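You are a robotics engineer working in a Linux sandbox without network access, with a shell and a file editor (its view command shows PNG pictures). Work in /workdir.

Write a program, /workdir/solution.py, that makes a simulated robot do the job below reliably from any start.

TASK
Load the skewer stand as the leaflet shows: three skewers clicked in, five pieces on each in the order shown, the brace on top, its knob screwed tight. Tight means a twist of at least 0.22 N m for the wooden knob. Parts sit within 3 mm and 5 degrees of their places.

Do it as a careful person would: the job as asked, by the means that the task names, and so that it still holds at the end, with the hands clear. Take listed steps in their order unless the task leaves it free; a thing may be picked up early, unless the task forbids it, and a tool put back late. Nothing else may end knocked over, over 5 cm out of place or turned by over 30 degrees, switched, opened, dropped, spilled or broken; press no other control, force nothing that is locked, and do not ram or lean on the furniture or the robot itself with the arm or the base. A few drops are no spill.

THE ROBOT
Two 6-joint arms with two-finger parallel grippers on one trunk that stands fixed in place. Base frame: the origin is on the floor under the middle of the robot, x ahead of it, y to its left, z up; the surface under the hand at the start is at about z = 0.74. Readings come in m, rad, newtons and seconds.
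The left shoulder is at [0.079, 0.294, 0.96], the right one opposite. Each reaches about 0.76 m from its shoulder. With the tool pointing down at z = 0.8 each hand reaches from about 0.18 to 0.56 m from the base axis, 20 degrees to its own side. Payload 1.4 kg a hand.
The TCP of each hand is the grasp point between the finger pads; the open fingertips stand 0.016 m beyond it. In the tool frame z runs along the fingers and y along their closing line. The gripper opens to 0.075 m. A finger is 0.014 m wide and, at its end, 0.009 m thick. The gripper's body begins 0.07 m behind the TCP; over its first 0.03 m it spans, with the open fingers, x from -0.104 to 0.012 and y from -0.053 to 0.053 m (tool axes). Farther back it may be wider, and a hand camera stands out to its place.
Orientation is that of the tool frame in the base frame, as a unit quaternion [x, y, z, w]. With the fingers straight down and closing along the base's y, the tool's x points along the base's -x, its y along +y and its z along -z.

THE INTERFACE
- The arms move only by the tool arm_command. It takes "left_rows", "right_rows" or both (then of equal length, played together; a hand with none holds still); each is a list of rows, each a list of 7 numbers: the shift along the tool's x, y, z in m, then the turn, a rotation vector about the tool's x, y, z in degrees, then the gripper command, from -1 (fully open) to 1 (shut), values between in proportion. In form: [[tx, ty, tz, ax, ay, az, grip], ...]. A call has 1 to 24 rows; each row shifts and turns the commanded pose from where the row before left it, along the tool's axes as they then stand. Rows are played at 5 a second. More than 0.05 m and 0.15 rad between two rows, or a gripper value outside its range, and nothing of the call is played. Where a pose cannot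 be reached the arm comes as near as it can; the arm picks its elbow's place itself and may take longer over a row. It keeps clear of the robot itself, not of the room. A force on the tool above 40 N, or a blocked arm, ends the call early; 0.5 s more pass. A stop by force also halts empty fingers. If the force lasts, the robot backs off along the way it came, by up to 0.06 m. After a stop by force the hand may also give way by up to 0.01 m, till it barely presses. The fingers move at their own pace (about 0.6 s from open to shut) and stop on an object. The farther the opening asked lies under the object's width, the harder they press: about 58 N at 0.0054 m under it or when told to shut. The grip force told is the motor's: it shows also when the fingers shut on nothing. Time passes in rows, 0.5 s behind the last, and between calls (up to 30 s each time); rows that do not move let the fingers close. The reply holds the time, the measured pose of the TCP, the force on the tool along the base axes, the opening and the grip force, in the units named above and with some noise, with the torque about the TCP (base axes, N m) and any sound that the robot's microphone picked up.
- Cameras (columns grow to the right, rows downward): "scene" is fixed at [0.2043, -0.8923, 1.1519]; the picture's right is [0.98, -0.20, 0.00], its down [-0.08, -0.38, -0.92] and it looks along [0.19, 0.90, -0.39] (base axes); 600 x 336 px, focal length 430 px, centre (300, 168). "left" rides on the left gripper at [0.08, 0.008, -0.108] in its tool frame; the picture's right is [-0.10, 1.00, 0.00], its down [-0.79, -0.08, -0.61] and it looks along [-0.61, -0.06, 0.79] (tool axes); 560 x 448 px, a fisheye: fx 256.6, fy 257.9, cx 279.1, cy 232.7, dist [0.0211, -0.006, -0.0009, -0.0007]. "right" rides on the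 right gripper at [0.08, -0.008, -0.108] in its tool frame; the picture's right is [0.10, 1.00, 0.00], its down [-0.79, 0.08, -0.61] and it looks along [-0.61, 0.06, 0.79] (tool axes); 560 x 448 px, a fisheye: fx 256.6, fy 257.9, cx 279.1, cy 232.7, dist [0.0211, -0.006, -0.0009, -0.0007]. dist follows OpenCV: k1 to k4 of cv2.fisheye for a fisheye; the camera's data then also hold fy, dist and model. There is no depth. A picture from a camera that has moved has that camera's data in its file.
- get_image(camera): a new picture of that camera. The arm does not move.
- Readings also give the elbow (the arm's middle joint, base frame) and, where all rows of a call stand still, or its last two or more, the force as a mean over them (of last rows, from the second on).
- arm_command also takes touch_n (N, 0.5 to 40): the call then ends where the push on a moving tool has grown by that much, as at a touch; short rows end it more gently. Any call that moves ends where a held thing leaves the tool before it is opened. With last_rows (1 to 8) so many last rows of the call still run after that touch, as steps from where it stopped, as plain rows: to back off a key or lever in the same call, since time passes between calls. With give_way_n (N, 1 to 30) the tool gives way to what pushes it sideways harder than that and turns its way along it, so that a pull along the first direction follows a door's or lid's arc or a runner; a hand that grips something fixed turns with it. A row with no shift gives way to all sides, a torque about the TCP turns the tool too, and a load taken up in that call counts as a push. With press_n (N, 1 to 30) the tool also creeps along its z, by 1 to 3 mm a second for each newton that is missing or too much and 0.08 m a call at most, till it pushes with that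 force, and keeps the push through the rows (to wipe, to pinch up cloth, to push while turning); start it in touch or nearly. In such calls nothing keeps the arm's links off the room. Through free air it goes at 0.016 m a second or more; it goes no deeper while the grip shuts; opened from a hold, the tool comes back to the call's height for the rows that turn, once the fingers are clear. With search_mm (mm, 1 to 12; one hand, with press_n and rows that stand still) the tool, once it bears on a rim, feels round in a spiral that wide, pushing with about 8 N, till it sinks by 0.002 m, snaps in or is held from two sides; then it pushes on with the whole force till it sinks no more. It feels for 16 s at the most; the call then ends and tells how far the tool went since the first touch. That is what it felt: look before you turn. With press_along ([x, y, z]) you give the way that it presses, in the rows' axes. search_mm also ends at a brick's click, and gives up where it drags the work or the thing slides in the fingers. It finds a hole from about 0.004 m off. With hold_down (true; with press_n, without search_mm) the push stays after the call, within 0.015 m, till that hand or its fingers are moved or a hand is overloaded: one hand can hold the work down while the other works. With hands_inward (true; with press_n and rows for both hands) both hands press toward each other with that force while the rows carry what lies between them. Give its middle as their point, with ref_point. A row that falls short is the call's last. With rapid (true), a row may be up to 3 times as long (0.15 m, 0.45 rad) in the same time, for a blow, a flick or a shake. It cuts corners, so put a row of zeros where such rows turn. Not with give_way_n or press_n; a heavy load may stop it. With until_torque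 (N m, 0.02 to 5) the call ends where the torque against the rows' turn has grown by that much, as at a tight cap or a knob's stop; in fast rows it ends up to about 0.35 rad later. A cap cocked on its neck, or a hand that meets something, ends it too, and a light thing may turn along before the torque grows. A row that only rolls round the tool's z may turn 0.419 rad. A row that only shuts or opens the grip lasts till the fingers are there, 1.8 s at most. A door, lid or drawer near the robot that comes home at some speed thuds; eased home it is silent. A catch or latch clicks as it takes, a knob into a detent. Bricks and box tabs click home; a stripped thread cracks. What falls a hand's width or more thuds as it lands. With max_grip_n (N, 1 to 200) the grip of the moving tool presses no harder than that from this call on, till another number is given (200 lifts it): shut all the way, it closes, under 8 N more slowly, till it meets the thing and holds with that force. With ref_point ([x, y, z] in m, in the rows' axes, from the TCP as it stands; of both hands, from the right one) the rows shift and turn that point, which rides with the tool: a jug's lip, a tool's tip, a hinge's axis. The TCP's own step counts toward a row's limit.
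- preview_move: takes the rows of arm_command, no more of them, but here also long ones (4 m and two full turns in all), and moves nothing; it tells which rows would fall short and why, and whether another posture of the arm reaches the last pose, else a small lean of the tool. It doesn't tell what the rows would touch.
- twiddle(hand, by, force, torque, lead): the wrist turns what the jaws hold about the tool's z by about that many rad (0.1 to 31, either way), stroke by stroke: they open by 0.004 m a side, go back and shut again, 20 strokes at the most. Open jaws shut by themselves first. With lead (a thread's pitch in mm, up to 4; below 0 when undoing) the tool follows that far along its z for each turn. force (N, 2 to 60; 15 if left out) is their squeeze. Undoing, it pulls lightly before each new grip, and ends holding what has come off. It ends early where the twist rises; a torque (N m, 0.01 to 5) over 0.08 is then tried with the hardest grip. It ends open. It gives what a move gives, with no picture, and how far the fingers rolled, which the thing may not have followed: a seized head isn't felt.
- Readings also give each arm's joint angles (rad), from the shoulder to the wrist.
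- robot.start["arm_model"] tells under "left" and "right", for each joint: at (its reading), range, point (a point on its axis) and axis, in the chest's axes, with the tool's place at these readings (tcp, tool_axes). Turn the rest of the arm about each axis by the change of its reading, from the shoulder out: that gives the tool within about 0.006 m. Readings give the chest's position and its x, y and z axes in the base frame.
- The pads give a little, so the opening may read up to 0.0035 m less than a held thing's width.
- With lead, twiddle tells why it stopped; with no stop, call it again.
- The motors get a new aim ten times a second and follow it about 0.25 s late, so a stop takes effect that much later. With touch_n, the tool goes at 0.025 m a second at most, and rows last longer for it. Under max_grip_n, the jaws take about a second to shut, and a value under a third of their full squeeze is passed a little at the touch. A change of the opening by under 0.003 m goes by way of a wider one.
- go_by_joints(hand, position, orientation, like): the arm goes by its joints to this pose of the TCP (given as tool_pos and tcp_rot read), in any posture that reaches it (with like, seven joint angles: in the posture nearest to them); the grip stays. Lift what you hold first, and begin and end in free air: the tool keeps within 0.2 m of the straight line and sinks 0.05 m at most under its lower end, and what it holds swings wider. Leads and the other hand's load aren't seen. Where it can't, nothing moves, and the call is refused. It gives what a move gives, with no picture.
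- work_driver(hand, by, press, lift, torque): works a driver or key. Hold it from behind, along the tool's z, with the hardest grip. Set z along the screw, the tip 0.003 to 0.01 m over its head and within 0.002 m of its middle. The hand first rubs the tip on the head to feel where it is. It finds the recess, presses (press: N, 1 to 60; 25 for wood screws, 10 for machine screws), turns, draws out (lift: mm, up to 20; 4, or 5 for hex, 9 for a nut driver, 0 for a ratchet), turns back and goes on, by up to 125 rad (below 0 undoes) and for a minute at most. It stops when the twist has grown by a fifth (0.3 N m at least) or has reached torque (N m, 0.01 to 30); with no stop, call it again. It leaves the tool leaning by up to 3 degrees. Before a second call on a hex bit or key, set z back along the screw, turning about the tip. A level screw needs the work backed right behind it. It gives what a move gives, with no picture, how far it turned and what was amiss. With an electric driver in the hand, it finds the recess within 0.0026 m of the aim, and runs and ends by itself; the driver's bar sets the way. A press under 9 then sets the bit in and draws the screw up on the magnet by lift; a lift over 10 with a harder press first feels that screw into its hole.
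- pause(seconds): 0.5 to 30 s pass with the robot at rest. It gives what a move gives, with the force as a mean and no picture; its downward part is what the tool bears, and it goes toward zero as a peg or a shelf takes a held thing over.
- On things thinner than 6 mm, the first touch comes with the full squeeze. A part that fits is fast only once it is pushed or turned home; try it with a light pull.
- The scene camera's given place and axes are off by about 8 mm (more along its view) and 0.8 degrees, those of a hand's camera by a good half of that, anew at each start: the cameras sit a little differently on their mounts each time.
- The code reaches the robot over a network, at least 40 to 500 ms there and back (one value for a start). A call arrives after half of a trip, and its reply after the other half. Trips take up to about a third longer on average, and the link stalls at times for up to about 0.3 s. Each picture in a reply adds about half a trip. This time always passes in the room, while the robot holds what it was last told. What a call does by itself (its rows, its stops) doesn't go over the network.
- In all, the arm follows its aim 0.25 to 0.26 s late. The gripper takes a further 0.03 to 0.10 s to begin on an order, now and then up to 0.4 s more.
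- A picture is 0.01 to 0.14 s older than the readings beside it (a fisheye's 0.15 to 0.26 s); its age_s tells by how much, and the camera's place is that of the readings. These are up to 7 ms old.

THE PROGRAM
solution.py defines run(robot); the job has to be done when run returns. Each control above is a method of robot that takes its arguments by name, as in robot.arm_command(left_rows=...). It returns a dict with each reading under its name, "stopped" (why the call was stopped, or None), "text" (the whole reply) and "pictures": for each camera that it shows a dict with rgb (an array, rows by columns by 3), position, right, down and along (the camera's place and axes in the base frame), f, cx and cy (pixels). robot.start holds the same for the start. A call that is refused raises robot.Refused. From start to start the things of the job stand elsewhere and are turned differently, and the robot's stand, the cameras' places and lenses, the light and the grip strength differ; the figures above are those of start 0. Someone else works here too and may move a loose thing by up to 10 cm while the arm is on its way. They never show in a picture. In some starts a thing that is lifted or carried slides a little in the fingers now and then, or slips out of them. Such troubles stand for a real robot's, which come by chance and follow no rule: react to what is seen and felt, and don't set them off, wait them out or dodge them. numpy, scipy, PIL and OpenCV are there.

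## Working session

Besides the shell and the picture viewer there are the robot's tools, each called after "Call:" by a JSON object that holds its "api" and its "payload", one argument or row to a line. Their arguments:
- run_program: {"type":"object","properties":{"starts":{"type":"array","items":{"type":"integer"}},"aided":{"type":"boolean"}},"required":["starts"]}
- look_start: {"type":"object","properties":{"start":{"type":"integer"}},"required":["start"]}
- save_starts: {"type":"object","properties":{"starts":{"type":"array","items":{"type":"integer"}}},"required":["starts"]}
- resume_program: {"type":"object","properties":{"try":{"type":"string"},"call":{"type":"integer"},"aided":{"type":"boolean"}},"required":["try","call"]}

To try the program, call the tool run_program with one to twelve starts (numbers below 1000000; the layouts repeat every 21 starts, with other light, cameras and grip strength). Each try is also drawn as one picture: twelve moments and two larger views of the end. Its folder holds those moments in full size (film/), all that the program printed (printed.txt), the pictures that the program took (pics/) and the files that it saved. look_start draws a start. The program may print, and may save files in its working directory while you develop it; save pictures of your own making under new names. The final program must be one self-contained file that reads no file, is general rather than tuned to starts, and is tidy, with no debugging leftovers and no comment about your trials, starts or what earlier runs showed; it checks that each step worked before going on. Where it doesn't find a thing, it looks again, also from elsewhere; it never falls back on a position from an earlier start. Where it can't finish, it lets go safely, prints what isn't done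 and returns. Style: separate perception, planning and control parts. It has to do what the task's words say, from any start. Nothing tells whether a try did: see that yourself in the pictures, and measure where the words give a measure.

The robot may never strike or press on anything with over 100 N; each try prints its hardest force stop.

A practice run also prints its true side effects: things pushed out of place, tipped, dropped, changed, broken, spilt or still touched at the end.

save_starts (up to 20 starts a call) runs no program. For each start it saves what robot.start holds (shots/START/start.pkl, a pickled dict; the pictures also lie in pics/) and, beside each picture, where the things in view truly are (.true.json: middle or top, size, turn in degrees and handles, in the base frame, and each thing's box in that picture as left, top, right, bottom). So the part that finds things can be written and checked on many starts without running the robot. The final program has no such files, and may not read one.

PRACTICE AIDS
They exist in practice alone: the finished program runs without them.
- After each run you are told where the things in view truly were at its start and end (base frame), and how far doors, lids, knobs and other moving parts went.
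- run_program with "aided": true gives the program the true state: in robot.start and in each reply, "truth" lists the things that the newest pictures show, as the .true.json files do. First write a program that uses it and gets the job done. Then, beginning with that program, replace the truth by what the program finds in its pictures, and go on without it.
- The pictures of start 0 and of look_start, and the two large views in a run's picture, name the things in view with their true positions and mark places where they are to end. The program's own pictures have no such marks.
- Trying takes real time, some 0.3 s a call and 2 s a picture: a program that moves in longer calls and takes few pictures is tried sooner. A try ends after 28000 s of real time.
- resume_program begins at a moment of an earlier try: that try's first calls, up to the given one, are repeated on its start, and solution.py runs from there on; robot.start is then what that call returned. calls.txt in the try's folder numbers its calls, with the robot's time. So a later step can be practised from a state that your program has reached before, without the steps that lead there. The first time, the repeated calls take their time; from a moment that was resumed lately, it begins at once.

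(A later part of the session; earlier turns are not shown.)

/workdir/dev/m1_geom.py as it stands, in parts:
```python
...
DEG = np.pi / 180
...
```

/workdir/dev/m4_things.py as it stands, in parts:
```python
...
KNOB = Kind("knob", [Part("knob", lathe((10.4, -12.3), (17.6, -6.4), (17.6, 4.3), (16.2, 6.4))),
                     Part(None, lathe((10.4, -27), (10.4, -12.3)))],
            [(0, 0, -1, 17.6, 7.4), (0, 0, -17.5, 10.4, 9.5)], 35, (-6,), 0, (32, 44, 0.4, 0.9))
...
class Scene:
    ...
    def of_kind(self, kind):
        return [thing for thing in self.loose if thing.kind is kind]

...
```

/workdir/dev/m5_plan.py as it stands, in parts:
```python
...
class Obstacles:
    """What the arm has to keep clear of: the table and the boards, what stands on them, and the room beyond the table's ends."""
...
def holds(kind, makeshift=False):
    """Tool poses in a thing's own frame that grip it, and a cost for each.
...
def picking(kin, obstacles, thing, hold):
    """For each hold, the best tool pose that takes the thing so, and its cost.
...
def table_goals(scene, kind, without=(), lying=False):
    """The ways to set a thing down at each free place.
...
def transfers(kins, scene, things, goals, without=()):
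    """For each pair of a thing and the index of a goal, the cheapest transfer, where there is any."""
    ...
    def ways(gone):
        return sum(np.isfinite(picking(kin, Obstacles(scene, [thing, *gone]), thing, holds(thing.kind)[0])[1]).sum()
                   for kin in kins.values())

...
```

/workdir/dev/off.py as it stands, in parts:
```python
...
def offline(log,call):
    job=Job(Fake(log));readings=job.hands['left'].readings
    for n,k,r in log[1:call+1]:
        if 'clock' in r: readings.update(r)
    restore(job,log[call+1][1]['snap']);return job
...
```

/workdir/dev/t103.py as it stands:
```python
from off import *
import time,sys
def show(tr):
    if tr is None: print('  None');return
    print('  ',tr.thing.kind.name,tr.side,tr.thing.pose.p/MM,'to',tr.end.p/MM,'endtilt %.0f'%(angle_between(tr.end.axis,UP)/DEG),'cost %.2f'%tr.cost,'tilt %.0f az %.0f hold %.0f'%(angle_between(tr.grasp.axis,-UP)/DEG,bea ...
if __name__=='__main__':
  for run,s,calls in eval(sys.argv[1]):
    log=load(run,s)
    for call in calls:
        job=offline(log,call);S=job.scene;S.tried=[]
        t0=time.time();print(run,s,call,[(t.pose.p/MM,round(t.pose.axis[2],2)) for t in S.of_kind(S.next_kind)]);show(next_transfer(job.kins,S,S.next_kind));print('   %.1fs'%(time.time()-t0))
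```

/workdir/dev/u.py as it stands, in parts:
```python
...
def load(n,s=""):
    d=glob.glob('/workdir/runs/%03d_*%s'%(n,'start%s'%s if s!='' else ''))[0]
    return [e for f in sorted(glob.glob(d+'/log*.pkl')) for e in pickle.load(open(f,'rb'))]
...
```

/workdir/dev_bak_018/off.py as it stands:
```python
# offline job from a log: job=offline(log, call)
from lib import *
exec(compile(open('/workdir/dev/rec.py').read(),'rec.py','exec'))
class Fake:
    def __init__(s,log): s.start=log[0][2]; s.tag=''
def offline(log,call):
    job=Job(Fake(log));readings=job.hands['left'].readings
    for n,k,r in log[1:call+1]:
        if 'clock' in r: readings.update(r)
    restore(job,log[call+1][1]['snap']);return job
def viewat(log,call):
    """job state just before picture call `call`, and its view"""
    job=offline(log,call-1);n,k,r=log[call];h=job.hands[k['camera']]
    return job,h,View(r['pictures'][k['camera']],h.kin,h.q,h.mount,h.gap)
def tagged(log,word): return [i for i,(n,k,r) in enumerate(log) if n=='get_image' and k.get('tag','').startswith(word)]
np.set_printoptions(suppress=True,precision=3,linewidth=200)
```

```bash
cd /workdir/dev; cat > _a.py <<'E'
from t103 import *
log=load(48,518)
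job=offline(log,566);S=job.scene;S.tried=[];t=S.of_kind(KNOB)[0];kin=job.kins['right']
hold,aw=holds(KNOB,True)
g,c=picking(kin,Obstacles(S,[t]),t,hold);print([(round(np.arcsin(-hold[j].R[2,0])/DEG),round(c[j],2),round(aw[j],2)) for j in np.flatnonzero(np.isfinite(c))])
places=table_goals(S,KNOB,[t],lying=True);print(len(places),[np.round(p.ways[0,1].p[:2],2) for p in places])
F=transfers(job.kins,S,[t],places)
for f in F.values(): show(f)
E
python _a.py
```

```text
[(-32, np.float64(6.11), np.float64(0.41)), (-38, np.float64(4.41), np.float64(0.58)), (-44, np.float64(4.98), np.float64(0.77))]
20 [array([ 0.37, -0.3 ]), array([ 0.3 , -0.26]), array([0.41, 0.09]), array([0.48, 0.09]), array([0.34, 0.09]), array([0.55, 0.12]), array([0.41, 0.16]), array([ 0.55, -0.23]), array([0.48, 0.16]), array([0.34, 0.16]), array([ 0.55, -0.02]), array([ 0.48, -0.26]), array([0.55, 0.19]), array([ 0.3 , -0.02]), array([ 0.44, -0.37]), array([ 0.34, -0.37]), array([0.41, 0.3 ]), array([0.48, 0.3 ]), array([0.34, 0.3 ]), array([0.55, 0.3 ])]
   knob right [ 648.472 -382.109  746.4  ] to [ 320.439 -268.906  758.079] endtilt 100 cost 7.53 tilt 44 az 15 hold -44
   knob right [ 648.472 -382.109  746.4  ] to [428.064  85.641 768.079] endtilt 100 cost 7.88 tilt 44 az 15 hold -44
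   knob right [ 648.472 -382.109  746.4  ] to [358.064  85.641 768.079] endtilt 100 cost 6.94 tilt 38 az 30 hold -38
   knob right [ 648.472 -382.109  746.4  ] to [358.064 155.641 768.079] endtilt 100 cost 7.54 tilt 38 az 30 hold -38
   knob right [ 648.472 -382.109  746.4  ] to [ 450.641 -376.531  768.079] endtilt 100 cost 7.42 tilt 44 az 15 hold -44
   knob right [ 648.472 -382.109  746.4  ] to [ 350.892 -376.531  768.079] endtilt 100 cost 6.79 tilt 38 az 30 hold -38
```

```bash
cd /workdir/dev; grep -nE "^\[.*knob|Setback|set down|examine|ways" ../runs/047_start509/printed.txt | tail -62 | cut -c1-140; echo; grep -nE -A7 "^\[.*knob" ../runs/020_start56/printed.txt | cut -c1-140 | head -30;  grep -nE "^\[.*knob|Setback|set down" ../runs/040_start308/printed.txt | tail -14| cut -c1-140
```

```text
366:    examine [-1.12 -4.08 -1.47] tilt 29 agree 0.80
385:    ways ['4: 0.87', '4: 0.87']
386:    examine [-0.8   1.8  -0.71] tilt 4 agree 0.87
405:    ways ['0: 0.74']
406:    examine [2.45 1.   0.33] tilt 0 agree 0.74
424:[468 793s] knob right [ 438.59 -491.84  767.31] to [ 351.43 -111.33  944.01] cost 0.24 tilt 18 hold 18
425:    ways ['0: 0.76', '61: 0.68', '3: 0.68', '29: 0.53']
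426:    examine [-3.23 -3.8  -0.31] tilt 0 agree 0.76
432:Setback with the knob: it slipped out of the jaws
436:[506 851s] knob right [ 338.95 -289.78  756.67] to [353.34 167.05 768.08] cost 2.62 tilt 30 hold 30
437:    ways ['180: 0.90', '7: 0.90', '7: 0.88', '70: 0.39']
438:    examine [ 3.74 -2.28 -0.27] tilt 180 agree 0.90
443:    set down [2.66 1.34 2.41]
444:[521 892s] knob left [353.34 167.05 769.01] to [488.27  88.27 777.  ] cost 1.00 tilt 38 hold 32
445:    ways ['82: 0.39', '86: 0.38', '174: 0.30', '159: 0.25']
446:    examine [-0.64 -0.06 -0.7 ] tilt 82 agree 0.39
447:Setback with the knob: it lies otherwise than it seemed
448:[525 907s] knob left [352.69 166.99 768.31] to [488.27  88.27 777.  ] cost 1.41 tilt 38 hold 44
449:    ways ['100: 0.72', '81: 0.39', '9: 0.29', '35: 0.32']
450:    examine [ 1.22  3.2  -0.24] tilt 100 agree 0.72
451:Setback with the knob: it lies otherwise than it seemed
452:[527 912s] knob right [353.92 170.2  768.06] to [415.61 168.18 768.09] cost 3.97 tilt 40 hold 40
454:Setback with the knob: it isn't where it was
455:Setback with the knob: it isn't to be seen
459:[554 969s] knob left [354.65 171.27 767.83] to [488.27  88.27 777.  ] cost 2.85 tilt 35 hold 44
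460:    ways ['98: 0.69', '97: 0.68', '177: 0.30', '158: 0.36']
461:    examine [-1.17 -1.55  0.19] tilt 98 agree 0.69
462:Setback with the knob: it lies otherwise than it seemed
463:[557 984s] knob right [353.48 169.72 768.02] to [415.61 168.18 768.09] cost 3.97 tilt 42 hold 40
465:Setback with the knob: it isn't where it was
466:Setback with the knob: it isn't to be seen
470:[587 1042s] knob left [354.02 169.58 769.47] to [278.27 228.27 777.  ] cost 1.19 tilt 39 hold -30
472:Setback with the knob: it isn't where it was
473:Setback with the knob: it isn't to be seen
477:[614 1100s] knob left [355.41 173.24 769.17] to [278.27 228.27 777.  ] cost 1.65 tilt 38 hold -40
479:Setback with the knob: it isn't where it was
480:Setback with the knob: it isn't to be seen
484:[640 1156s] knob left [354.53 170.69 767.87] to [488.27  88.27 777.  ] cost 4.47 tilt 39 hold 44
485:    ways ['104: 0.74', '75: 0.36', '2: 0.37', '29: 0.41']
486:    examine [-0.6  -1.33  0.25] tilt 104 agree 0.74
487:Setback with the knob: it lies otherwise than it seemed
488:[643 1178s] knob left [353.93 169.36 768.12] to [275.64 218.47 768.08] cost 4.65 tilt 38 hold -38
489:    ways ['100: 0.74', '72: 0.40', '177: 0.25', '159: 0.29']
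490:    examine [-0.13 -3.14 -0.05] tilt 100 agree 0.74
498:    set down [ 0.81 -0.71 -1.23]
499:[666 1230s] knob right [273.19 219.48 769.01] to [278.27 158.27 777.  ] cost 0.96 tilt 30 hold -40
500:    ways ['68: 0.67', '67: 0.75', '10: 0.74', '8: 0.72']
501:    examine [0.23 6.1  1.06] tilt 67 agree 0.75
502:Setback with the knob: it lies otherwise than it seemed
503:[670 1249s] knob left [273.42 225.58 770.06] to [489.51 227.55 778.18] cost 5.88 tilt 21 hold 64
504:    ways ['67: 0.30', '74: 0.35', '174: 0.44', '164: 0.46']
505:    examine [ -2.69  -3.28 -13.66] tilt 164 agree 0.46
506:Setback with the knob: it lies otherwise than it seemed
507:[674 1269s] knob left [270.73 222.29 756.4 ] to [423.34 149.48 768.08] cost 2.86 tilt 30 hold 30
508:    ways ['176: 0.26', '81: 0.52', '176: 0.27', '160: 0.16']
509:    examine [ 0.97 -6.23 11.99] tilt 81 agree 0.52
510:Setback with the knob: it lies otherwise than it seemed
511:[676 1276s] knob right [271.7  216.06 768.39] to [278.27 158.27 777.  ] cost 2.81 tilt 41 hold -40
513:Setback with the knob: it isn't where it was
514:Setback with the knob: it isn't to be seen
526:    raise Setback(f"no headway with the {kind.name}")
527:<run_path>.Setback: no headway with the knob

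387:[403 798s] knob right [ 648.4  -382.45  747.32] to [358.06  85.64 768.08] cost 6.91 tilt 38 hold -38
388-    afresh [ 0.86 -1.46  0.92] tilt 178 agree 0.47 against 0.72
389-    examine [ 1.67 -0.79  0.48] tilt 179 agree 0.72
390-    at [ 0.19  3.23 -0.72] [ 1.26 -0.89 -1.09] agree 0.74 err [ 1.08 -3.37  2.38]
391-    gap 33.9 held [-2.17  3.15  1.08]
392-    in hand [-1.13  0.27  0.25] [-0.05 10.78 -2.21] agree 0.68
393-    set down [ 2.03 -1.56  2.78]
394:[417 831s] knob right [358.06  85.64 769.01] to [488.27 158.27 777.  ] cost 2.74 tilt 24 hold 50
395-    afresh [  2.17 -16.02  -0.32] tilt 78 agree 0.41 against 0.12
396-    examine [  2.17 -16.02  -0.32] tilt 78 agree 0.41
397-Setback with the knob: it lies otherwise than it seemed
398:[420 843s] knob left [360.24  69.62 768.69] to [418.27 158.27 777.  ] cost 3.59 tilt 27 hold 57
399-    afresh [-3.91 -9.78 -2.37] tilt 82 agree 0.59 against 0.55
400-    examine [-3.4  -8.74 -0.2 ] tilt 82 agree 0.55
401-    at [ 1.42 -1.6  -0.32] [ 0.04  4.07 -0.27] agree 0.43 err [0.43 1.87 3.99]
402-    gap 30.9 held [-0.46  0.21  3.46]
403-    in hand [ 3.69 -0.13 -0.73] [-1.82  5.16  2.66] agree 0.58
404-    set down [ 4.7  -1.53  3.98]
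405:[434 878s] knob right [419.65 157.9  777.  ] to [ 433.3  -112.47  944.  ] cost 0.49 tilt 32 hold 32
406-    afresh [ 1.12 11.1  -3.57] tilt 79 agree 0.60 against 0.88
407-    examine [-4.44  4.48  3.73] tilt 0 agree 0.88
408-    at [ 0.83 -2.16  0.25] [-0.25  0.83  0.48] agree 0.75 err [-0.42  1.16  0.06]
409-    gap 33.3 held [ 0.64 -1.01 -0.24]
410-    in hand [-0.97  0.11  3.89] [ 0.43 -1.25 -1.28] agree 0.82
411-    stand [1.6  3.15 1.74] [ 0.3  -0.34 -0.58] agree 0.56
412-    miss [ 0.41 -0.38] height 20.0 lean 1.8
385:Setback with the knob: there is no way to take it
389:[450 802s] knob right [ 638.58 -380.85  745.2 ] to [ 345.64 -376.53  768.08] cost 4.08 tilt 38 hold -38
392:Setback with the knob: it lies otherwise than it seemed
393:Setback with the knob: there is no way to take it
397:[478 855s] knob right [ 646.74 -380.69  748.33] to [ 345.64 -376.53  768.08] cost 6.12 tilt 38 hold -38
403:    set down [ 3.31 -0.43  0.2 ]
404:[495 894s] knob right [ 348.27 -376.88  769.01] to [488.27 158.27 777.  ] cost 4.14 tilt 22 hold 52
412:    set down [ 1.57 -4.96  9.69]
413:[511 934s] knob right [488.27 158.27 777.  ] to [ 432.97 -111.23  943.99] cost 0.84 tilt 44 hold 44
419:Setback with the knob: it sits askew in the jaws
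421:    set down [7.95 6.36 7.43]
422:[527 963s] knob right [418.27  88.27 777.  ] to [ 432.97 -111.23  943.99] cost 0.30 tilt 25 hold 25
```

```bash
cd /workdir/dev; ls; wc -l m*.py; cat m5_plan.py
```

```text
_a.py
_e.py
_p.py
_res.py
base.py
build.sh
cache
cam.py
dims.py
e4.py
e5.py
e6.py
e7.py
ed.py
edge.py
fallen.py
hov.py
hs.py
ih.py
kin.py
kn.py
lib.py
lib0.py
m1_geom.py
m2_kin.py
m3_view.py
m4_things.py
m5_plan.py
m6_arm.py
m7_job.py
mkcache.py
off.py
old
ov.sh
pose5.pkl
pose5b.pkl
rec.py
res.sh
sh.py
sv.py
t1.py
t10.py
t100.py
t101.py
t102.py
t103.py
t11.py
t12.py
t13.py
t14.py
t15.py
t16.py
t17.py
t18.py
t19.py
t2.py
t20.py
t21.py
t22.py
t23.py
t24.py
t25.py
t26.py
t27.py
t28.py
t29.py
t3.py
t30.py
t31.py
t32.py
t33.py
t4.py
t40.py
t41.py
t42.py
t43.py
t44.py
t45.py
t46.py
t47.py
t48.py
t5.py
t50.py
t51.py
t52.py
t53.py
t54.py
t55.py
t56.py
t57.py
t58.py
t59.py
t6.py
t60.py
t61.py
t62.py
t63.py
t64.py
t65.py
t66.py
t67.py
t68.py
t69.py
t7.py
t70.py
t71.py
t72.py
t73.py
t74.py
t75.py
t76.py
t77.py
t78.py
t79.py
t8.py
t80.py
t81.py
t82.py
t83.py
t84.py
t85.py
t86.py
t87.py
t88.py
t89.py
t9.py
t90.py
t91.py
t92.py
t93.py
t94.py
t95.py
t96.py
t97.py
t98.py
t99.py
u.py
x_block.py
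x_drop.py
x_pick.py
x_prev.py
x_res.py
x_touch.py
   141 m1_geom.py
   105 m2_kin.py
   332 m3_view.py
   922 m4_things.py
   460 m5_plan.py
   224 m6_arm.py
   479 m7_job.py
     9 mkcache.py
  2672 total
# ======================================================================================
# Planning
# ======================================================================================

HOVER = 50 * MM
LIFT = 30 * MM
OVERHEAD = 22 * MM
LEAD_IN = 5 * MM
LEAST = 1.5 * MM
CHANCE = np.random.default_rng(0)

# The angles (degrees) between the fingers and a thing's axis in the holds.
TILTS = (-40, -30, -20, -10, 0, 10, 18, 25, 32, 38, 44, 48, 52, 57, 64)
CROSSWISE = {**{kind: (-77, -64, -52, 77, 90) for kind in PIECES}, SKEWER: (-116, -103, -90, -77, 77, 90, 103, 116, 128)}
# At this angle the camera looks along the thing's axis, and the fingers hide its far end.
END_ON = -38 * DEG

# The tilts (degrees) at which things may be let go on the table so that they come to rest upright or lying, the best first.
UPRIGHT = {**{kind: (0, 12, 24) for kind in PIECES}, BRACE: (0,), KNOB: (0, 8, 15)}
LYING = {**{kind: (90,) for kind in PIECES}, KNOB: (70, 80, 100), SKEWER: (93, 86, 70, 45)}


def hand_spheres(gap):
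    """Spheres (x, y, z, radius) in the tool frame that enclose the fingers, the gripper and its camera."""
    rows = [(11.5, 4.5, -2.5, 2.5, 2), (5, 4.5, -15, 2.5, 3), (-2, 5, -27, 2, 4), (-16, 7, -40, 0, 4),
            (-31, 9, -58, -2, 5), (-47, 12, -72, -5, 5), (-60, 13, -88, -5, 5)]
    fingers = [(x, side * (gap / 2 / MM + r), z, r)
               for z, r, *span in rows for x in np.linspace(*span) for side in (-1, 1)]
    body = [(x, y, -82, 12) for x in np.linspace(-92, 0, 6) for y in np.linspace(-41, 41, 6)]
    back = [(x, y, -105, 20) for x in (-80, -44, -8) for y in (-30, 0, 30)] + [(-44, 0, -140, 40)]
    camera = [(87, 0, -117, 26), (55, 0, -118, 18), (25, 0, -115, 18)]
    return np.array(fingers + body + back + camera) * MM


def carried_spheres(kind, held):
    return np.c_[held.points(kind.pucks[:, :3]), np.hypot(*kind.pucks[:, 3:].T)]


def upright_pucks(kind, pose):
    """Upright cylinders (x, y, z, radius, half height) that enclose a thing at pose."""
    radius, half = kind.pucks[:, 3:].T
    rise, lean = abs(pose.axis[2]), norm(pose.axis[:2])
    return np.c_[pose.points(kind.pucks[:, :3]), np.hypot(radius, half * lean), half * rise + radius * lean]


class Obstacles:
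    """What the arm has to keep clear of: the table and the boards, what stands on them, and the room beyond the table's ends."""

    def __init__(self, scene, without=()):
        stand = np.array([(0, 0, 91, 5, 91), (0, 0, 152, 10, 3)] + [(*at[:2] / MM, 13, 10.5, 13) for at in SOCKETS]) * MM
        pucks = [np.c_[scene.stand.points(stand[:, :3]), stand[:, 3:]]]
        pucks += [upright_pucks(thing.kind, thing.pose) for thing in scene.loose if thing not in without]
        pucks += [upright_pucks(thing.kind, scene.stand @ thing.pose) for thing in scene.fitted]
        self.pucks, self.tray, self.tried = np.vstack(pucks), scene.stand.p, scene.tried
        self.boards = [(pose, np.r_[np.array(BOARD_SIZES[name]) * MM / 2 + 4 * MM, BOARD]) for name, pose in scene.boards.items()]
        slope = about(1, -55 * DEG)
        self.boxes = [(Pose([0, 0, 0.4]), (0.165, 0.42, 0.4)), (Pose([0, 0, 1.0]), (0.11, 0.2, 0.4)),
                      (scene.leaflet @ Pose(slope @ [0.15, 0, -0.05], slope), (0.15, 0.215, 0.05)),
                      (scene.boards["wood"] @ HOLDER, np.r_[HOLDER_SIZE, 22] * MM / 2)]
        self.boxes += [(scene.table @ Pose([0, end * (TABLE_SIZE[1] * MM / 2 + 0.33), 0]), (1, 0.3, 1)) for end in (-1, 1)]
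        if not scene.brace_on_peg():
            self.boxes.append((scene.boards["wood"] @ PEG, (0.012, 0.012, 0.02)))

    @staticmethod
    def _from_boxes(boxes, points):
        outside = np.array([abs((points - pose.p) @ pose.R) - half for pose, half in boxes])
        return (norm(np.maximum(outside, 0)) + np.minimum(outside.max(-1), 0)).min(0)

    def gaps(self, centres, radii):
        """For each set of spheres, its least distance from the floor and from everything else."""
        x, y, z = np.moveaxis(centres, -1, 0).astype(np.float32)
        radius, height = np.hypot(x - self.tray[0], y - self.tray[1]), z - TABLE
        floor = np.minimum(height - TRAY * (radius < 0.104), self._from_boxes(self.boards, centres))
        rim = np.hypot(radius - 0.104, np.maximum(height - 0.0145, 0)) - 0.004
        rest = np.minimum(rim, self._from_boxes(self.boxes, centres))
        low, high = centres.reshape(-1, 3).min(0) - 0.09, centres.reshape(-1, 3).max(0) + 0.09
        extent = self.pucks[:, [3, 3, 4]]
        near = np.all((self.pucks[:, :3] + extent > low) & (self.pucks[:, :3] - extent < high), 1)
        for px, py, pz, radius, half in self.pucks[near].astype(np.float32):
            out, over = np.sqrt((x - px) ** 2 + (y - py) ** 2) - radius, abs(z - pz) - half
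            rest = np.minimum(rest, np.where((out > 0) & (over > 0), np.sqrt(out ** 2 + over ** 2), np.maximum(out, over)))
        return (floor - radii).min(-1), (rest - radii).min(-1)

    def arm_gaps(self, kin, q, spheres):
        centres = np.concatenate([kin.true_pose(q).points(spheres[:, :3]), kin.forearm(q)], -2)
        return self.gaps(centres, np.r_[spheres[:, 3], [0.042] * 6])


def via_postures(kin, ends):
    """Postures that a route may pass through: the ends, lifted and drawn in, and a scatter between them."""
    tools = kin.true_pose(ends)
    inward = unit((kin.base - tools.p) * [1, 1, 0])
    shifts = np.array([rise * UP + back * inward for rise in (0.02, 0.05, 0.1, 0.16, 0.23) for back in (0, 0.05, 0.12)])
    lifted, room = kin.readings_for(tools[None].shifted(shifts))
    blend = np.clip(CHANCE.uniform(-0.3, 1.3, (250, 1)), 0, 1)
    scatter = CHANCE.normal([0, -0.2, -0.1, 0, 0, 0], [0.2, 0.25, 0.3, 0.3, 0.1, 0.1], (250, 6))
    scatter += ends[0] + blend * (ends[1] - ends[0])
    usable = (kin.inverse(kin.forward(scatter))[1] > 0.1) & (kin.forward(scatter).axis[:, 2] < -0.2)
    return np.vstack([ends, lifted[room > 0.05], scatter[usable]])


def route(kin, start, goal, obstacles, spheres, margin):
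    """Postures by which the arm gets from start to goal, or None.

    Away from the ends it keeps the margin, and twice that over the floor, where something unseen may lie.
    """
    ends = np.array([start, goal])
    tight, places = np.array(obstacles.arm_gaps(kin, ends, spheres)) - 2 * MM, kin.true_pose(ends).p
    margins, from_body = np.array([[2 * margin], [margin]]), min(*kin.body_gap(ends), 8 * MM) - 2 * MM

    def free(q):
        away = norm(kin.true_pose(q).p[:, None] - places)
        least = np.minimum((tight[:, None] + 9 * margin * away).min(-1), margins)
        return np.all(obstacles.arm_gaps(kin, q, spheres) > least, 0) & (kin.body_gap(q) > from_body)

    nodes = via_postures(kin, ends)
    nodes = nodes[free(nodes) | (np.arange(len(nodes)) < 2)]
    points = kin.true_pose(nodes).p
    lengths = 0.05 + norm(points[:, None] - points) + 0.1 * abs(nodes[:, None] - nodes).max(-1)
    checked = set()
    for _ in range(700):
        before = dijkstra(lengths, indices=1, return_predecessors=True)[1]
        way = [0]
        while way[-1] > 1 or len(way) == 1:
            way.append(before[way[-1]])
        if way[-1] < 0:
            break
        for a, b in zip(way, way[1:]):
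            if (a, b) not in checked and not free(np.linspace(nodes[a], nodes[b], int(lengths[a, b] / 0.015))).all():
                lengths[a, b] = lengths[b, a] = np.inf
                break
            checked.add((a, b))
        else:
            return nodes[way[1:]]
    return None


def strain(kin, obstacles, stops, spheres, least=LEAST):
    """What it costs to pass through tool poses (the last array dimension); infinite where it can't be done."""
    q, room = kin.readings_for(stops)
    room = room.min(-1)
    cost = np.full(room.shape, np.inf)
    within = (room > 0.04 + 10 * least) & (stops.axis[..., 0, 2] < -0.2)
    if within.any():
        batches = np.array_split(q[within], 1 + q[within].size // 2400)
        floor, rest = np.hstack([np.min(obstacles.arm_gaps(kin, batch, spheres), -1) for batch in batches])
        cost[within] = np.where(np.minimum(floor, rest) > least, 0, np.inf) + (
            ramp(room[within], 0.4, 0.05) ** 2 + ramp(room[within], 0.12, 0.06) + 1.5 * kin.stretch(q[within]).max(-1) ** 2
            + 0.3 * ramp(floor, 0.008, 0) + 3 * ramp(rest, 0.012, 0) ** 2
            + 0.05 * np.sum((q[within][:, 0, 4:] - Kinematics.SQUARE[4:]) ** 2, -1))
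    return cost


def holds(kind, makeshift=False):
    """Tool poses in a thing's own frame that grip it, and a cost for each.

    Makeshift holds, crosswise or with the very fingertips, only serve to move a thing to a better place on the table.
    A skewer that is held from the side pivots easily, so it is best held near its collar. The knob's place in the jaws
    is hard to tell from the side.
    """
    sectors = np.arange(0, 120, 15) * DEG if kind is BRACE else [0.0]
    tilts = np.r_[TILTS, CROSSWISE.get(kind, ()) if makeshift else ()] * DEG
    shorts = [0, 7 * MM] if makeshift and kind in PIECES else [0.0]
    tilt, tip, azimuth, short = (a.ravel() for a in np.meshgrid(tilts, kind.tips, sectors, shorts))
    R = leaning(azimuth, tilt)
    height = tip + 6 * MM * np.cos(tilt) + 7 * MM * abs(np.sin(tilt))
    hold = backed_off(Pose(height[:, None] * UP - R @ ANCHOR, R), short[:, None])
    cost = (tilt / (50 * DEG)) ** 2 + 2 * ramp(abs(tilt), 50 * DEG, 64 * DEG)
    cost = np.where(np.isin(tilt, np.array(TILTS) * DEG), cost, 0.5 + abs(np.cos(tilt)))
    low = (abs(tilt) > 50 * DEG) & (kind is SKEWER)
    cost += 20 * abs(tip - np.where(low, 40 * MM, kind.tips[0])) + 2 * (short > 0)
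    if kind is SKEWER:
        tip_clear = hold.inverse().point(SKEWER_LENGTH * UP)[:, 2] > -64 * MM
        usable = tip_clear & (abs(tilt - END_ON) > 30 * DEG)
        return backed_off(hold, -3 * MM * (abs(tilt) > 45 * DEG)[:, None])[usable], cost[usable]
    if kind is KNOB:
        cost += 5 * (tilt > 35 * DEG) * (not makeshift)
        from_below = Pose(-3 * MM * UP, about(0, np.pi)) @ hold
        return Pose(np.vstack([hold.p, from_below.p]), np.vstack([hold.R, from_below.R])), np.tile(cost, 2)
    if kind in PIECES:
        covered = kind.height / 2 - tip - short * np.cos(tilt)
        return hold[covered > 5 * MM], (cost + 2 * ramp(covered, 11.5 * MM, 6.5 * MM))[covered > 5 * MM]
    return hold, cost


def squared(kind, held, gap):
    """A thing's pose in the tool frame once the jaws have centred it and, as far as their gap tells, laid it square."""
    gripped = held.inverse().point(ANCHOR) * UP
    R = turn_onto(held.axis, held.axis * [1, 0, 1]) @ held.R
    if kind in PIECES and kind.symmetry:
        turns = np.arange(-45, 46, 3) * DEG
        spans = np.ptp((R @ about(2, turns))[:, 1] @ kind.body.T, axis=1)
        R = R @ about(2, turns[(abs(spans - MM - gap) + 0.003 * abs(turns)).argmin()])
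    return Pose(held.point(gripped) * [1, 0, 1] - R @ gripped, R)


def backed_off(tool, distance):
    return tool.shifted(-distance * tool.axis)


def grasping(kin, obstacles, kind, grasps, least=LEAST):
    """What it costs to come in along the fingers, to grip and to lift; more for a grasp that has failed again and again.

    A lying skewer is so thin that both fingertips have to go right down to what it lies on, before the gripper's body does.
    """
    rises = np.outer([6 * MM * (kind is SKEWER), 0, 0, LIFT], UP)
    shallow = (grasps.p[..., 2] < TABLE + 0.035) & (angle_between(grasps.axis, -UP) > 32 * DEG)
    uneven = (8 * abs(grasps.R[..., 2, 1]) + 6 * shallow) * (kind is SKEWER)
    stops = backed_off(grasps[..., None], np.array([0, 0.4, 1, 0])[:, None] * HOVER)
    tries = sum((norm(grasps.p - tried.p) < 0.02) & (np.sum(grasps.R * tried.R, (-1, -2)) > 2.85) for tried in obstacles.tried)
    return 1.5 * np.maximum(tries - 1, 0) + uneven + strain(kin, obstacles, stops.shifted(rises), hand_spheres(kind.opening), least)


def picking(kin, obstacles, thing, hold):
    """For each hold, the best tool pose that takes the thing so, and its cost.

    Where room is short, the open jaws may stand off centre round the thing, and graze what is beside it.
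    """
    kind = thing.kind
    grasps = (thing.pose @ kind.sides)[None] @ hold[:, None]
    costs = grasping(kin, obstacles, kind, grasps) + kind.skews
    for tight in [grasps @ Pose([0, aside * MM, 0]) for aside in (0, -3.5, 3.5) if costs.min() > 3]:
        cost = grasping(kin, obstacles, kind, tight, -LEAST / 2) + kind.skews + 2
        grasps.p[cost < costs], costs = tight.p[cost < costs], np.minimum(cost, costs)
    return grasps[np.arange(len(costs)), costs.argmin(1)], costs.min(1)


# Where a thing is to go. ways holds its poses, by alternative and by stop on the way down, and costs what
# it costs to let go there. On the stand, seat is its last pose in the stand's frame and mouth the height
# at which its foot meets its mate; on the table both are None.
Goal = collections.namedtuple("Goal", "ways costs seat mouth")


def placing(kin, obstacles, kind, hold, goal, least=LEAST):
    """For each hold, the thing's first and last pose on its best way to the goal, and the cost."""
    stops = goal.ways[None] @ hold[:, None, None]
    costs = strain(kin, obstacles, stops[..., None], hand_spheres(kind.opening), least)
    costs = np.maximum.accumulate(costs, -1) + goal.costs
    way, stop = np.unravel_index(costs.reshape(len(costs), -1).argmin(1), costs.shape[1:])
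    return goal.ways[way, 0], goal.ways[way, stop], costs.min((1, 2))


def stand_goal(scene, kind, at, mouth, rises, turns=0.0):
    """The goal with its seat at a point of the stand; the thing may be let go at the given rises above it."""
    entry = mouth - at[2] - kind.foot[2]
    stops = Pose(np.outer([entry + OVERHEAD * (2 if kind is SKEWER else 1), entry - LEAD_IN, *rises], UP), about(2, np.asarray(turns)))
    ways = (scene.stand @ Pose(at) @ spins(kind.symmetry * (kind is BRACE)))[:, None] @ stops[None]
    return Goal(ways, np.r_[np.inf, np.inf, 15 * np.array(rises)], Pose(at), mouth)


def open_goals(scene, kind):
    """The places on the stand at which a thing of the kind is still wanted."""
    goals, tip = [], COLLAR_TOP + SKEWER_LENGTH
    for at in scene.seats(kind):
        if kind in PIECES:
            threaded = tip - at[2] - kind.height / 2 - 8 * MM
            goals.append(stand_goal(scene, kind, at, tip, np.linspace(threaded, max(threaded - 0.06, 4 * MM), 5)))
        elif kind is KNOB:
            goal = stand_goal(scene, kind, at, STUD_TOP, [7.5 * MM] * 3, np.array([0, 0, -30, -60, -90]) * DEG)
            goals.append(goal._replace(costs=np.r_[[np.inf] * 4, 0]))
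        else:
            goals.append(stand_goal(scene, kind, at, STUD_TOP if kind is BRACE else SOCKET_TOP, [0]))
    return goals


def lowest(kind, R):
    """The height of a thing's lowest point over its origin, in the attitudes R."""
    return (R[..., 2, :] @ np.vstack([kind.body, kind.foot]).T).min(-1)


def free_places(scene, obstacles, reach):
    """Places on the table or on a board with level room for reach all round, the roomiest first."""
    spots, places = [], []
    for x, y in itertools.product(np.arange(0.22 + reach, 0.58, 0.035), np.arange(-0.53 + reach, 0.4, 0.035)):
        at = np.array([x, y, TABLE])
        at[2], distance = scene.levels(at)[-1], norm((at - scene.stand.p)[:2])
        room = obstacles.gaps(np.array([[at + 0.015 * UP]]), reach)[1][0]
        level = abs(scene.over_edge(at)) > min(reach, 0.03) + 0.005 and scene.off_table(at) < -reach - 0.045
        if level and room > 0.012 and distance > 0.11:
            spots.append((min(room, 0.06) - 0.2 * distance, at))
    for _, at in sorted(spots, key=lambda spot: -spot[0]):
        places += [at] * all(norm(at - other) > 0.06 for other in places)
    return places[:20]


def table_goals(scene, kind, without=(), lying=False):
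    """The ways to set a thing down at each free place.

    A skewer needs room only along the line on which it will lie, best on the table: a board may shift as it is taken again.
    """
    tilts = np.array((LYING if lying or kind is SKEWER else UPRIGHT)[kind]) * DEG
    attitudes = (spins(0).R[:, None] @ about(1, np.union1d(tilts, -tilts))).reshape(-1, 3, 3)
    costs = 3 * abs(angle_between(attitudes[..., 2], UP) - tilts[0])[:, None] + [np.inf, 0]
    middle = (kind.body[:, 2].max() + kind.body[:, 2].min()) / 2 * UP
    origins = -(attitudes @ middle) * [1, 1, 0] - np.outer(lowest(kind, attitudes), UP)
    obstacles, goals = Obstacles(scene, without), []
    for at in free_places(scene, obstacles, 0.025 if kind is SKEWER else norm(kind.body - middle).max()):
        clear, unsure = np.ones(len(attitudes), bool), np.zeros((len(attitudes), 1))
        if kind is SKEWER:
            lines = at + 0.012 * UP + unit(attitudes[:, None, :, 2] * [1, 1, 0]) * np.linspace(-0.09, 0.09, 13)[:, None]
            floor, rest = obstacles.gaps(lines, 0.009)
            clear = (floor > 0) & (rest > 0.008) & (scene.off_table(lines).max(-1) < -0.04)
            unsure += (at[2] > TABLE) + np.ptp(np.sign(scene.over_edge(lines)), axis=-1, keepdims=True) / 2
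        if clear.any():
            ways = Pose(at + origins, attitudes)[clear][:, None].shifted(np.outer([LIFT, 0], UP))
            goals.append(Goal(ways, (costs + unsure)[clear], None, None))
    return goals


def rested(kind, pose):
    """How a thing comes to rest that is let go on the table at pose."""
    rests = np.r_[[0] * (kind in UPRIGHT), SIDE_RESTS.get(kind, ())] * DEG
    tilt = rests[abs(rests - angle_between(pose.axis, UP)).argmin()]
    R = turn_onto(pose.axis, np.cos(tilt) * UP + np.sin(tilt) * unit(pose.axis * [1, 1, 0])) @ pose.R
    return Pose(pose.p + (lowest(kind, pose.R) - lowest(kind, R)) * UP, R)


# One hand takes thing with the tool at grasp, that is by hold, and lets go of it at the pose end of goal.
Transfer = collections.namedtuple("Transfer", "cost side thing grasp hold goal end")


def transfers(kins, scene, things, goals, without=()):
    """For each pair of a thing and the index of a goal, the cheapest transfer, where there is any."""
    kind, found = things[0].kind, {}
    hold, awkward = holds(kind, makeshift=goals[0].seat is None)
    for side, kin in kins.items():
        picks = [picking(kin, Obstacles(scene, [thing, *without]), thing, hold) for thing in things]
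        usable = np.flatnonzero(np.any([np.isfinite(cost) for _, cost in picks], 0))
        for index, goal in enumerate(goals if len(usable) else ()):
            gone = things if len(things) == 1 else []
            _, ends, place = placing(kin, Obstacles(scene, [*gone, *without]), kind, hold[usable], goal)
            for thing, (grasps, pick) in zip(things, picks):
                total = (awkward + pick)[usable] + place
                best = total.argmin()
                if total[best] < found.get((thing, index), [np.inf])[0]:
                    found[thing, index] = Transfer(total[best], side, thing, grasps[usable[best]], hold[usable[best]],
                                                   goal, ends[best])
    return found


def cheapest(options):
    return min(filter(None, options), key=lambda option: option.cost, default=None)


def direct_transfer(kins, scene, things, goals):
    """The first step of the cheapest way to bring things to goals, each with one hand and one grip, or None."""
    found = transfers(kins, scene, things, goals)
    slots = [*range(len(goals)), *[None] * (len(things) - len(goals))]
    plans = [[found[pair] for pair in zip(things, order) if pair in found] for order in set(itertools.permutations(slots))]
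    return cheapest(min(plans, key=lambda plan: sum(step.cost - 20 for step in plan)))


def detour(kins, scene, thing, goals):
    """The cheapest transfer to a place on the table from which the thing can go on to one of the goals, or None.

    A knob has to stand upright before it goes on. One on its head is turned over in two goes, by way of its side.
    """
    kind, best = thing.kind, None
    upturned, lying = kind is KNOB and thing.pose.axis[2] < -0.5, kind in LYING and abs(thing.pose.axis[2]) < 0.5
    upright = [] if kind is SKEWER else table_goals(scene, kind, [thing])
    places = upright * (not upturned) + (table_goals(scene, kind, [thing], lying=True) if upturned or lying else [])
    firsts = transfers(kins, scene, [thing], places).values() if places else []
    for first in sorted(firsts, key=lambda first: first.cost):
        if best and best.cost < first.cost + 1:
            break
        put = Thing(kind, rested(kind, first.end))
        unready = kind is KNOB and put.pose.axis[2] < 0.9
        onward = cheapest(transfers(kins, scene, [put], upright[:5] if unready else goals, [thing]).values())
        if onward:
            best = cheapest([best, first._replace(cost=first.cost + onward.cost + 2 * (unready and not upturned))])
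    return best


def clearing(kins, scene, thing):
    """A transfer that takes away the nearest piece or the knob that hinders the taking of a thing, or None."""
    near = sorted((other for other in scene.loose if other is not thing and other.kind.skin),
                  key=lambda other: norm(other.pose.p - thing.pose.p))[:4]

    def ways(gone):
        return sum(np.isfinite(picking(kin, Obstacles(scene, [thing, *gone]), thing, holds(thing.kind)[0])[1]).sum()
                   for kin in kins.values())

    for other in sorted(near, key=lambda other: -ways([other])):
        if ways(near) > ways([]):
            away = cheapest(transfers(kins, scene, [other], table_goals(scene, other.kind)[:8]).values())
            if away:
                return away
    return None


def next_transfer(kins, scene, kind):
    """What to move next so that a thing of the kind gets to the stand, or None."""
    things, goals = scene.of_kind(kind), open_goals(scene, kind)
    best = direct_transfer(kins, scene, things, goals) if things else None
    if best:
        failures = sum(norm(tried.p - best.grasp.p) < 0.025 for tried in scene.tried)
        best = best._replace(cost=best.cost + max(failures - 1, 0) + 10 * (kind is KNOB and best.thing.pose.axis[2] < 0.9))
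    if best is None or best.cost > 4.5:
        detours = [detour(kins, scene, thing, goals) for thing in ([best.thing] if best else things)]
        best = cheapest([best and best._replace(cost=best.cost - 1), *detours])
    return best or cheapest(clearing(kins, scene, thing) for thing in things)


def straying(kins, at):
    """How far a place for the stand lies outside the zone in which both hands work well on it."""
    return max(0.275 - at[0], at[0] - 0.5, *(norm((at - kin.base)[:2]) - 0.585 for kin in kins.values()))


def tray_passes(scene, end):
    """Whether the stand's tray has a free way to the pose end, and bare table there."""
    rim = scene.stand.toward(end, np.linspace(0, 1, 9)).points(0.1 * heading(np.arange(48) * np.pi / 24) + 0.012 * UP)
    floor, rest = Obstacles(scene.with_stand_at(end.shifted([-9, 0, 0]))).gaps(rim, 0.008)
    return scene.off_table(end.p) < -0.12 and floor[-1] > 3 * MM and rest.min() > min(rest[0] - MM, 6 * MM)


def stand_transfer(kins, scene, end):
    """The cheapest transfer that carries the stand by its stud to the pose end, or None."""
    hold, awkward = holds(STUD)
    usable = np.split(np.arange(len(awkward)), 2)[not scene.lacking(BRACE)]
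    hold, options = STUD.twins[None] @ hold[usable][:, None], []
    stops = scene.stand.toward(end, [0, 0.5, 1])
    for side, kin in kins.items():
        cost = awkward[usable, None] + sum(grasping(kin, Obstacles(scene.with_stand_at(stops[i])), STUD, stops[i] @ hold)
                                           for i in range(3))
        best = np.unravel_index(cost.argmin(), cost.shape)
        if np.isfinite(cost[best]):
            options.append(Transfer(cost[best], side, Thing(STUD, scene.stand), scene.stand @ hold[best], hold[best], None, end))
    return cheapest(options)


def homing(kins, free, scene):
    """A transfer by one of the free arms that brings the stand back within good reach, if it has been moved from there."""
    def cost(shift):
        return 4 * max(straying(kins, scene.stand.p + shift) + 0.03, 0) + norm(shift)

    if straying(kins, scene.stand.p) < 0 or not scene.lacking(KNOB):
        return None
    shifts = sorted(np.mgrid[-8:9, -8:9, 0:1].reshape(3, -1).T * 0.015, key=cost)
    ends = (scene.stand.shifted(shift) for shift in shifts if cost(shift) < cost(np.zeros(3)) - 0.05)
    ends = itertools.islice((end for end in ends if tray_passes(scene, end)), 8)
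    return next(filter(None, (stand_transfer(free, scene, end) for end in ends)), None)


def best_stroke(kins, scene, knob):
    """The hand, its first pose and the angle of the longest clockwise stroke round the knob, or None."""
    azimuths, best = np.arange(270, -271, -10) * DEG, (0.0, None)
    obstacles, spheres = Obstacles(scene), hand_spheres(KNOB.opening)
    for (side, kin), tilt in itertools.product(kins.items(), np.arange(0, 31, 5) * DEG):
        R = leaning(azimuths, tilt)
        tools = Pose(knob - 7 * MM * UP - R @ ANCHOR, R)
        usable = np.isfinite(strain(kin, obstacles, tools[:, None].shifted(np.outer([0, -0.008, 0.02], UP)), spheres))
        edges = np.flatnonzero(np.diff(np.r_[0, usable, 0])).reshape(-1, 2)
        for first, after in edges:
            spare = max(0, after - first - 20) // 2
            angle = azimuths[first + spare] - azimuths[after - 1 - spare]
            if angle - 2 * tilt > best[0]:
                best = (angle - 2 * tilt, (side, tools[first + spare], angle))
    return best[1]
```

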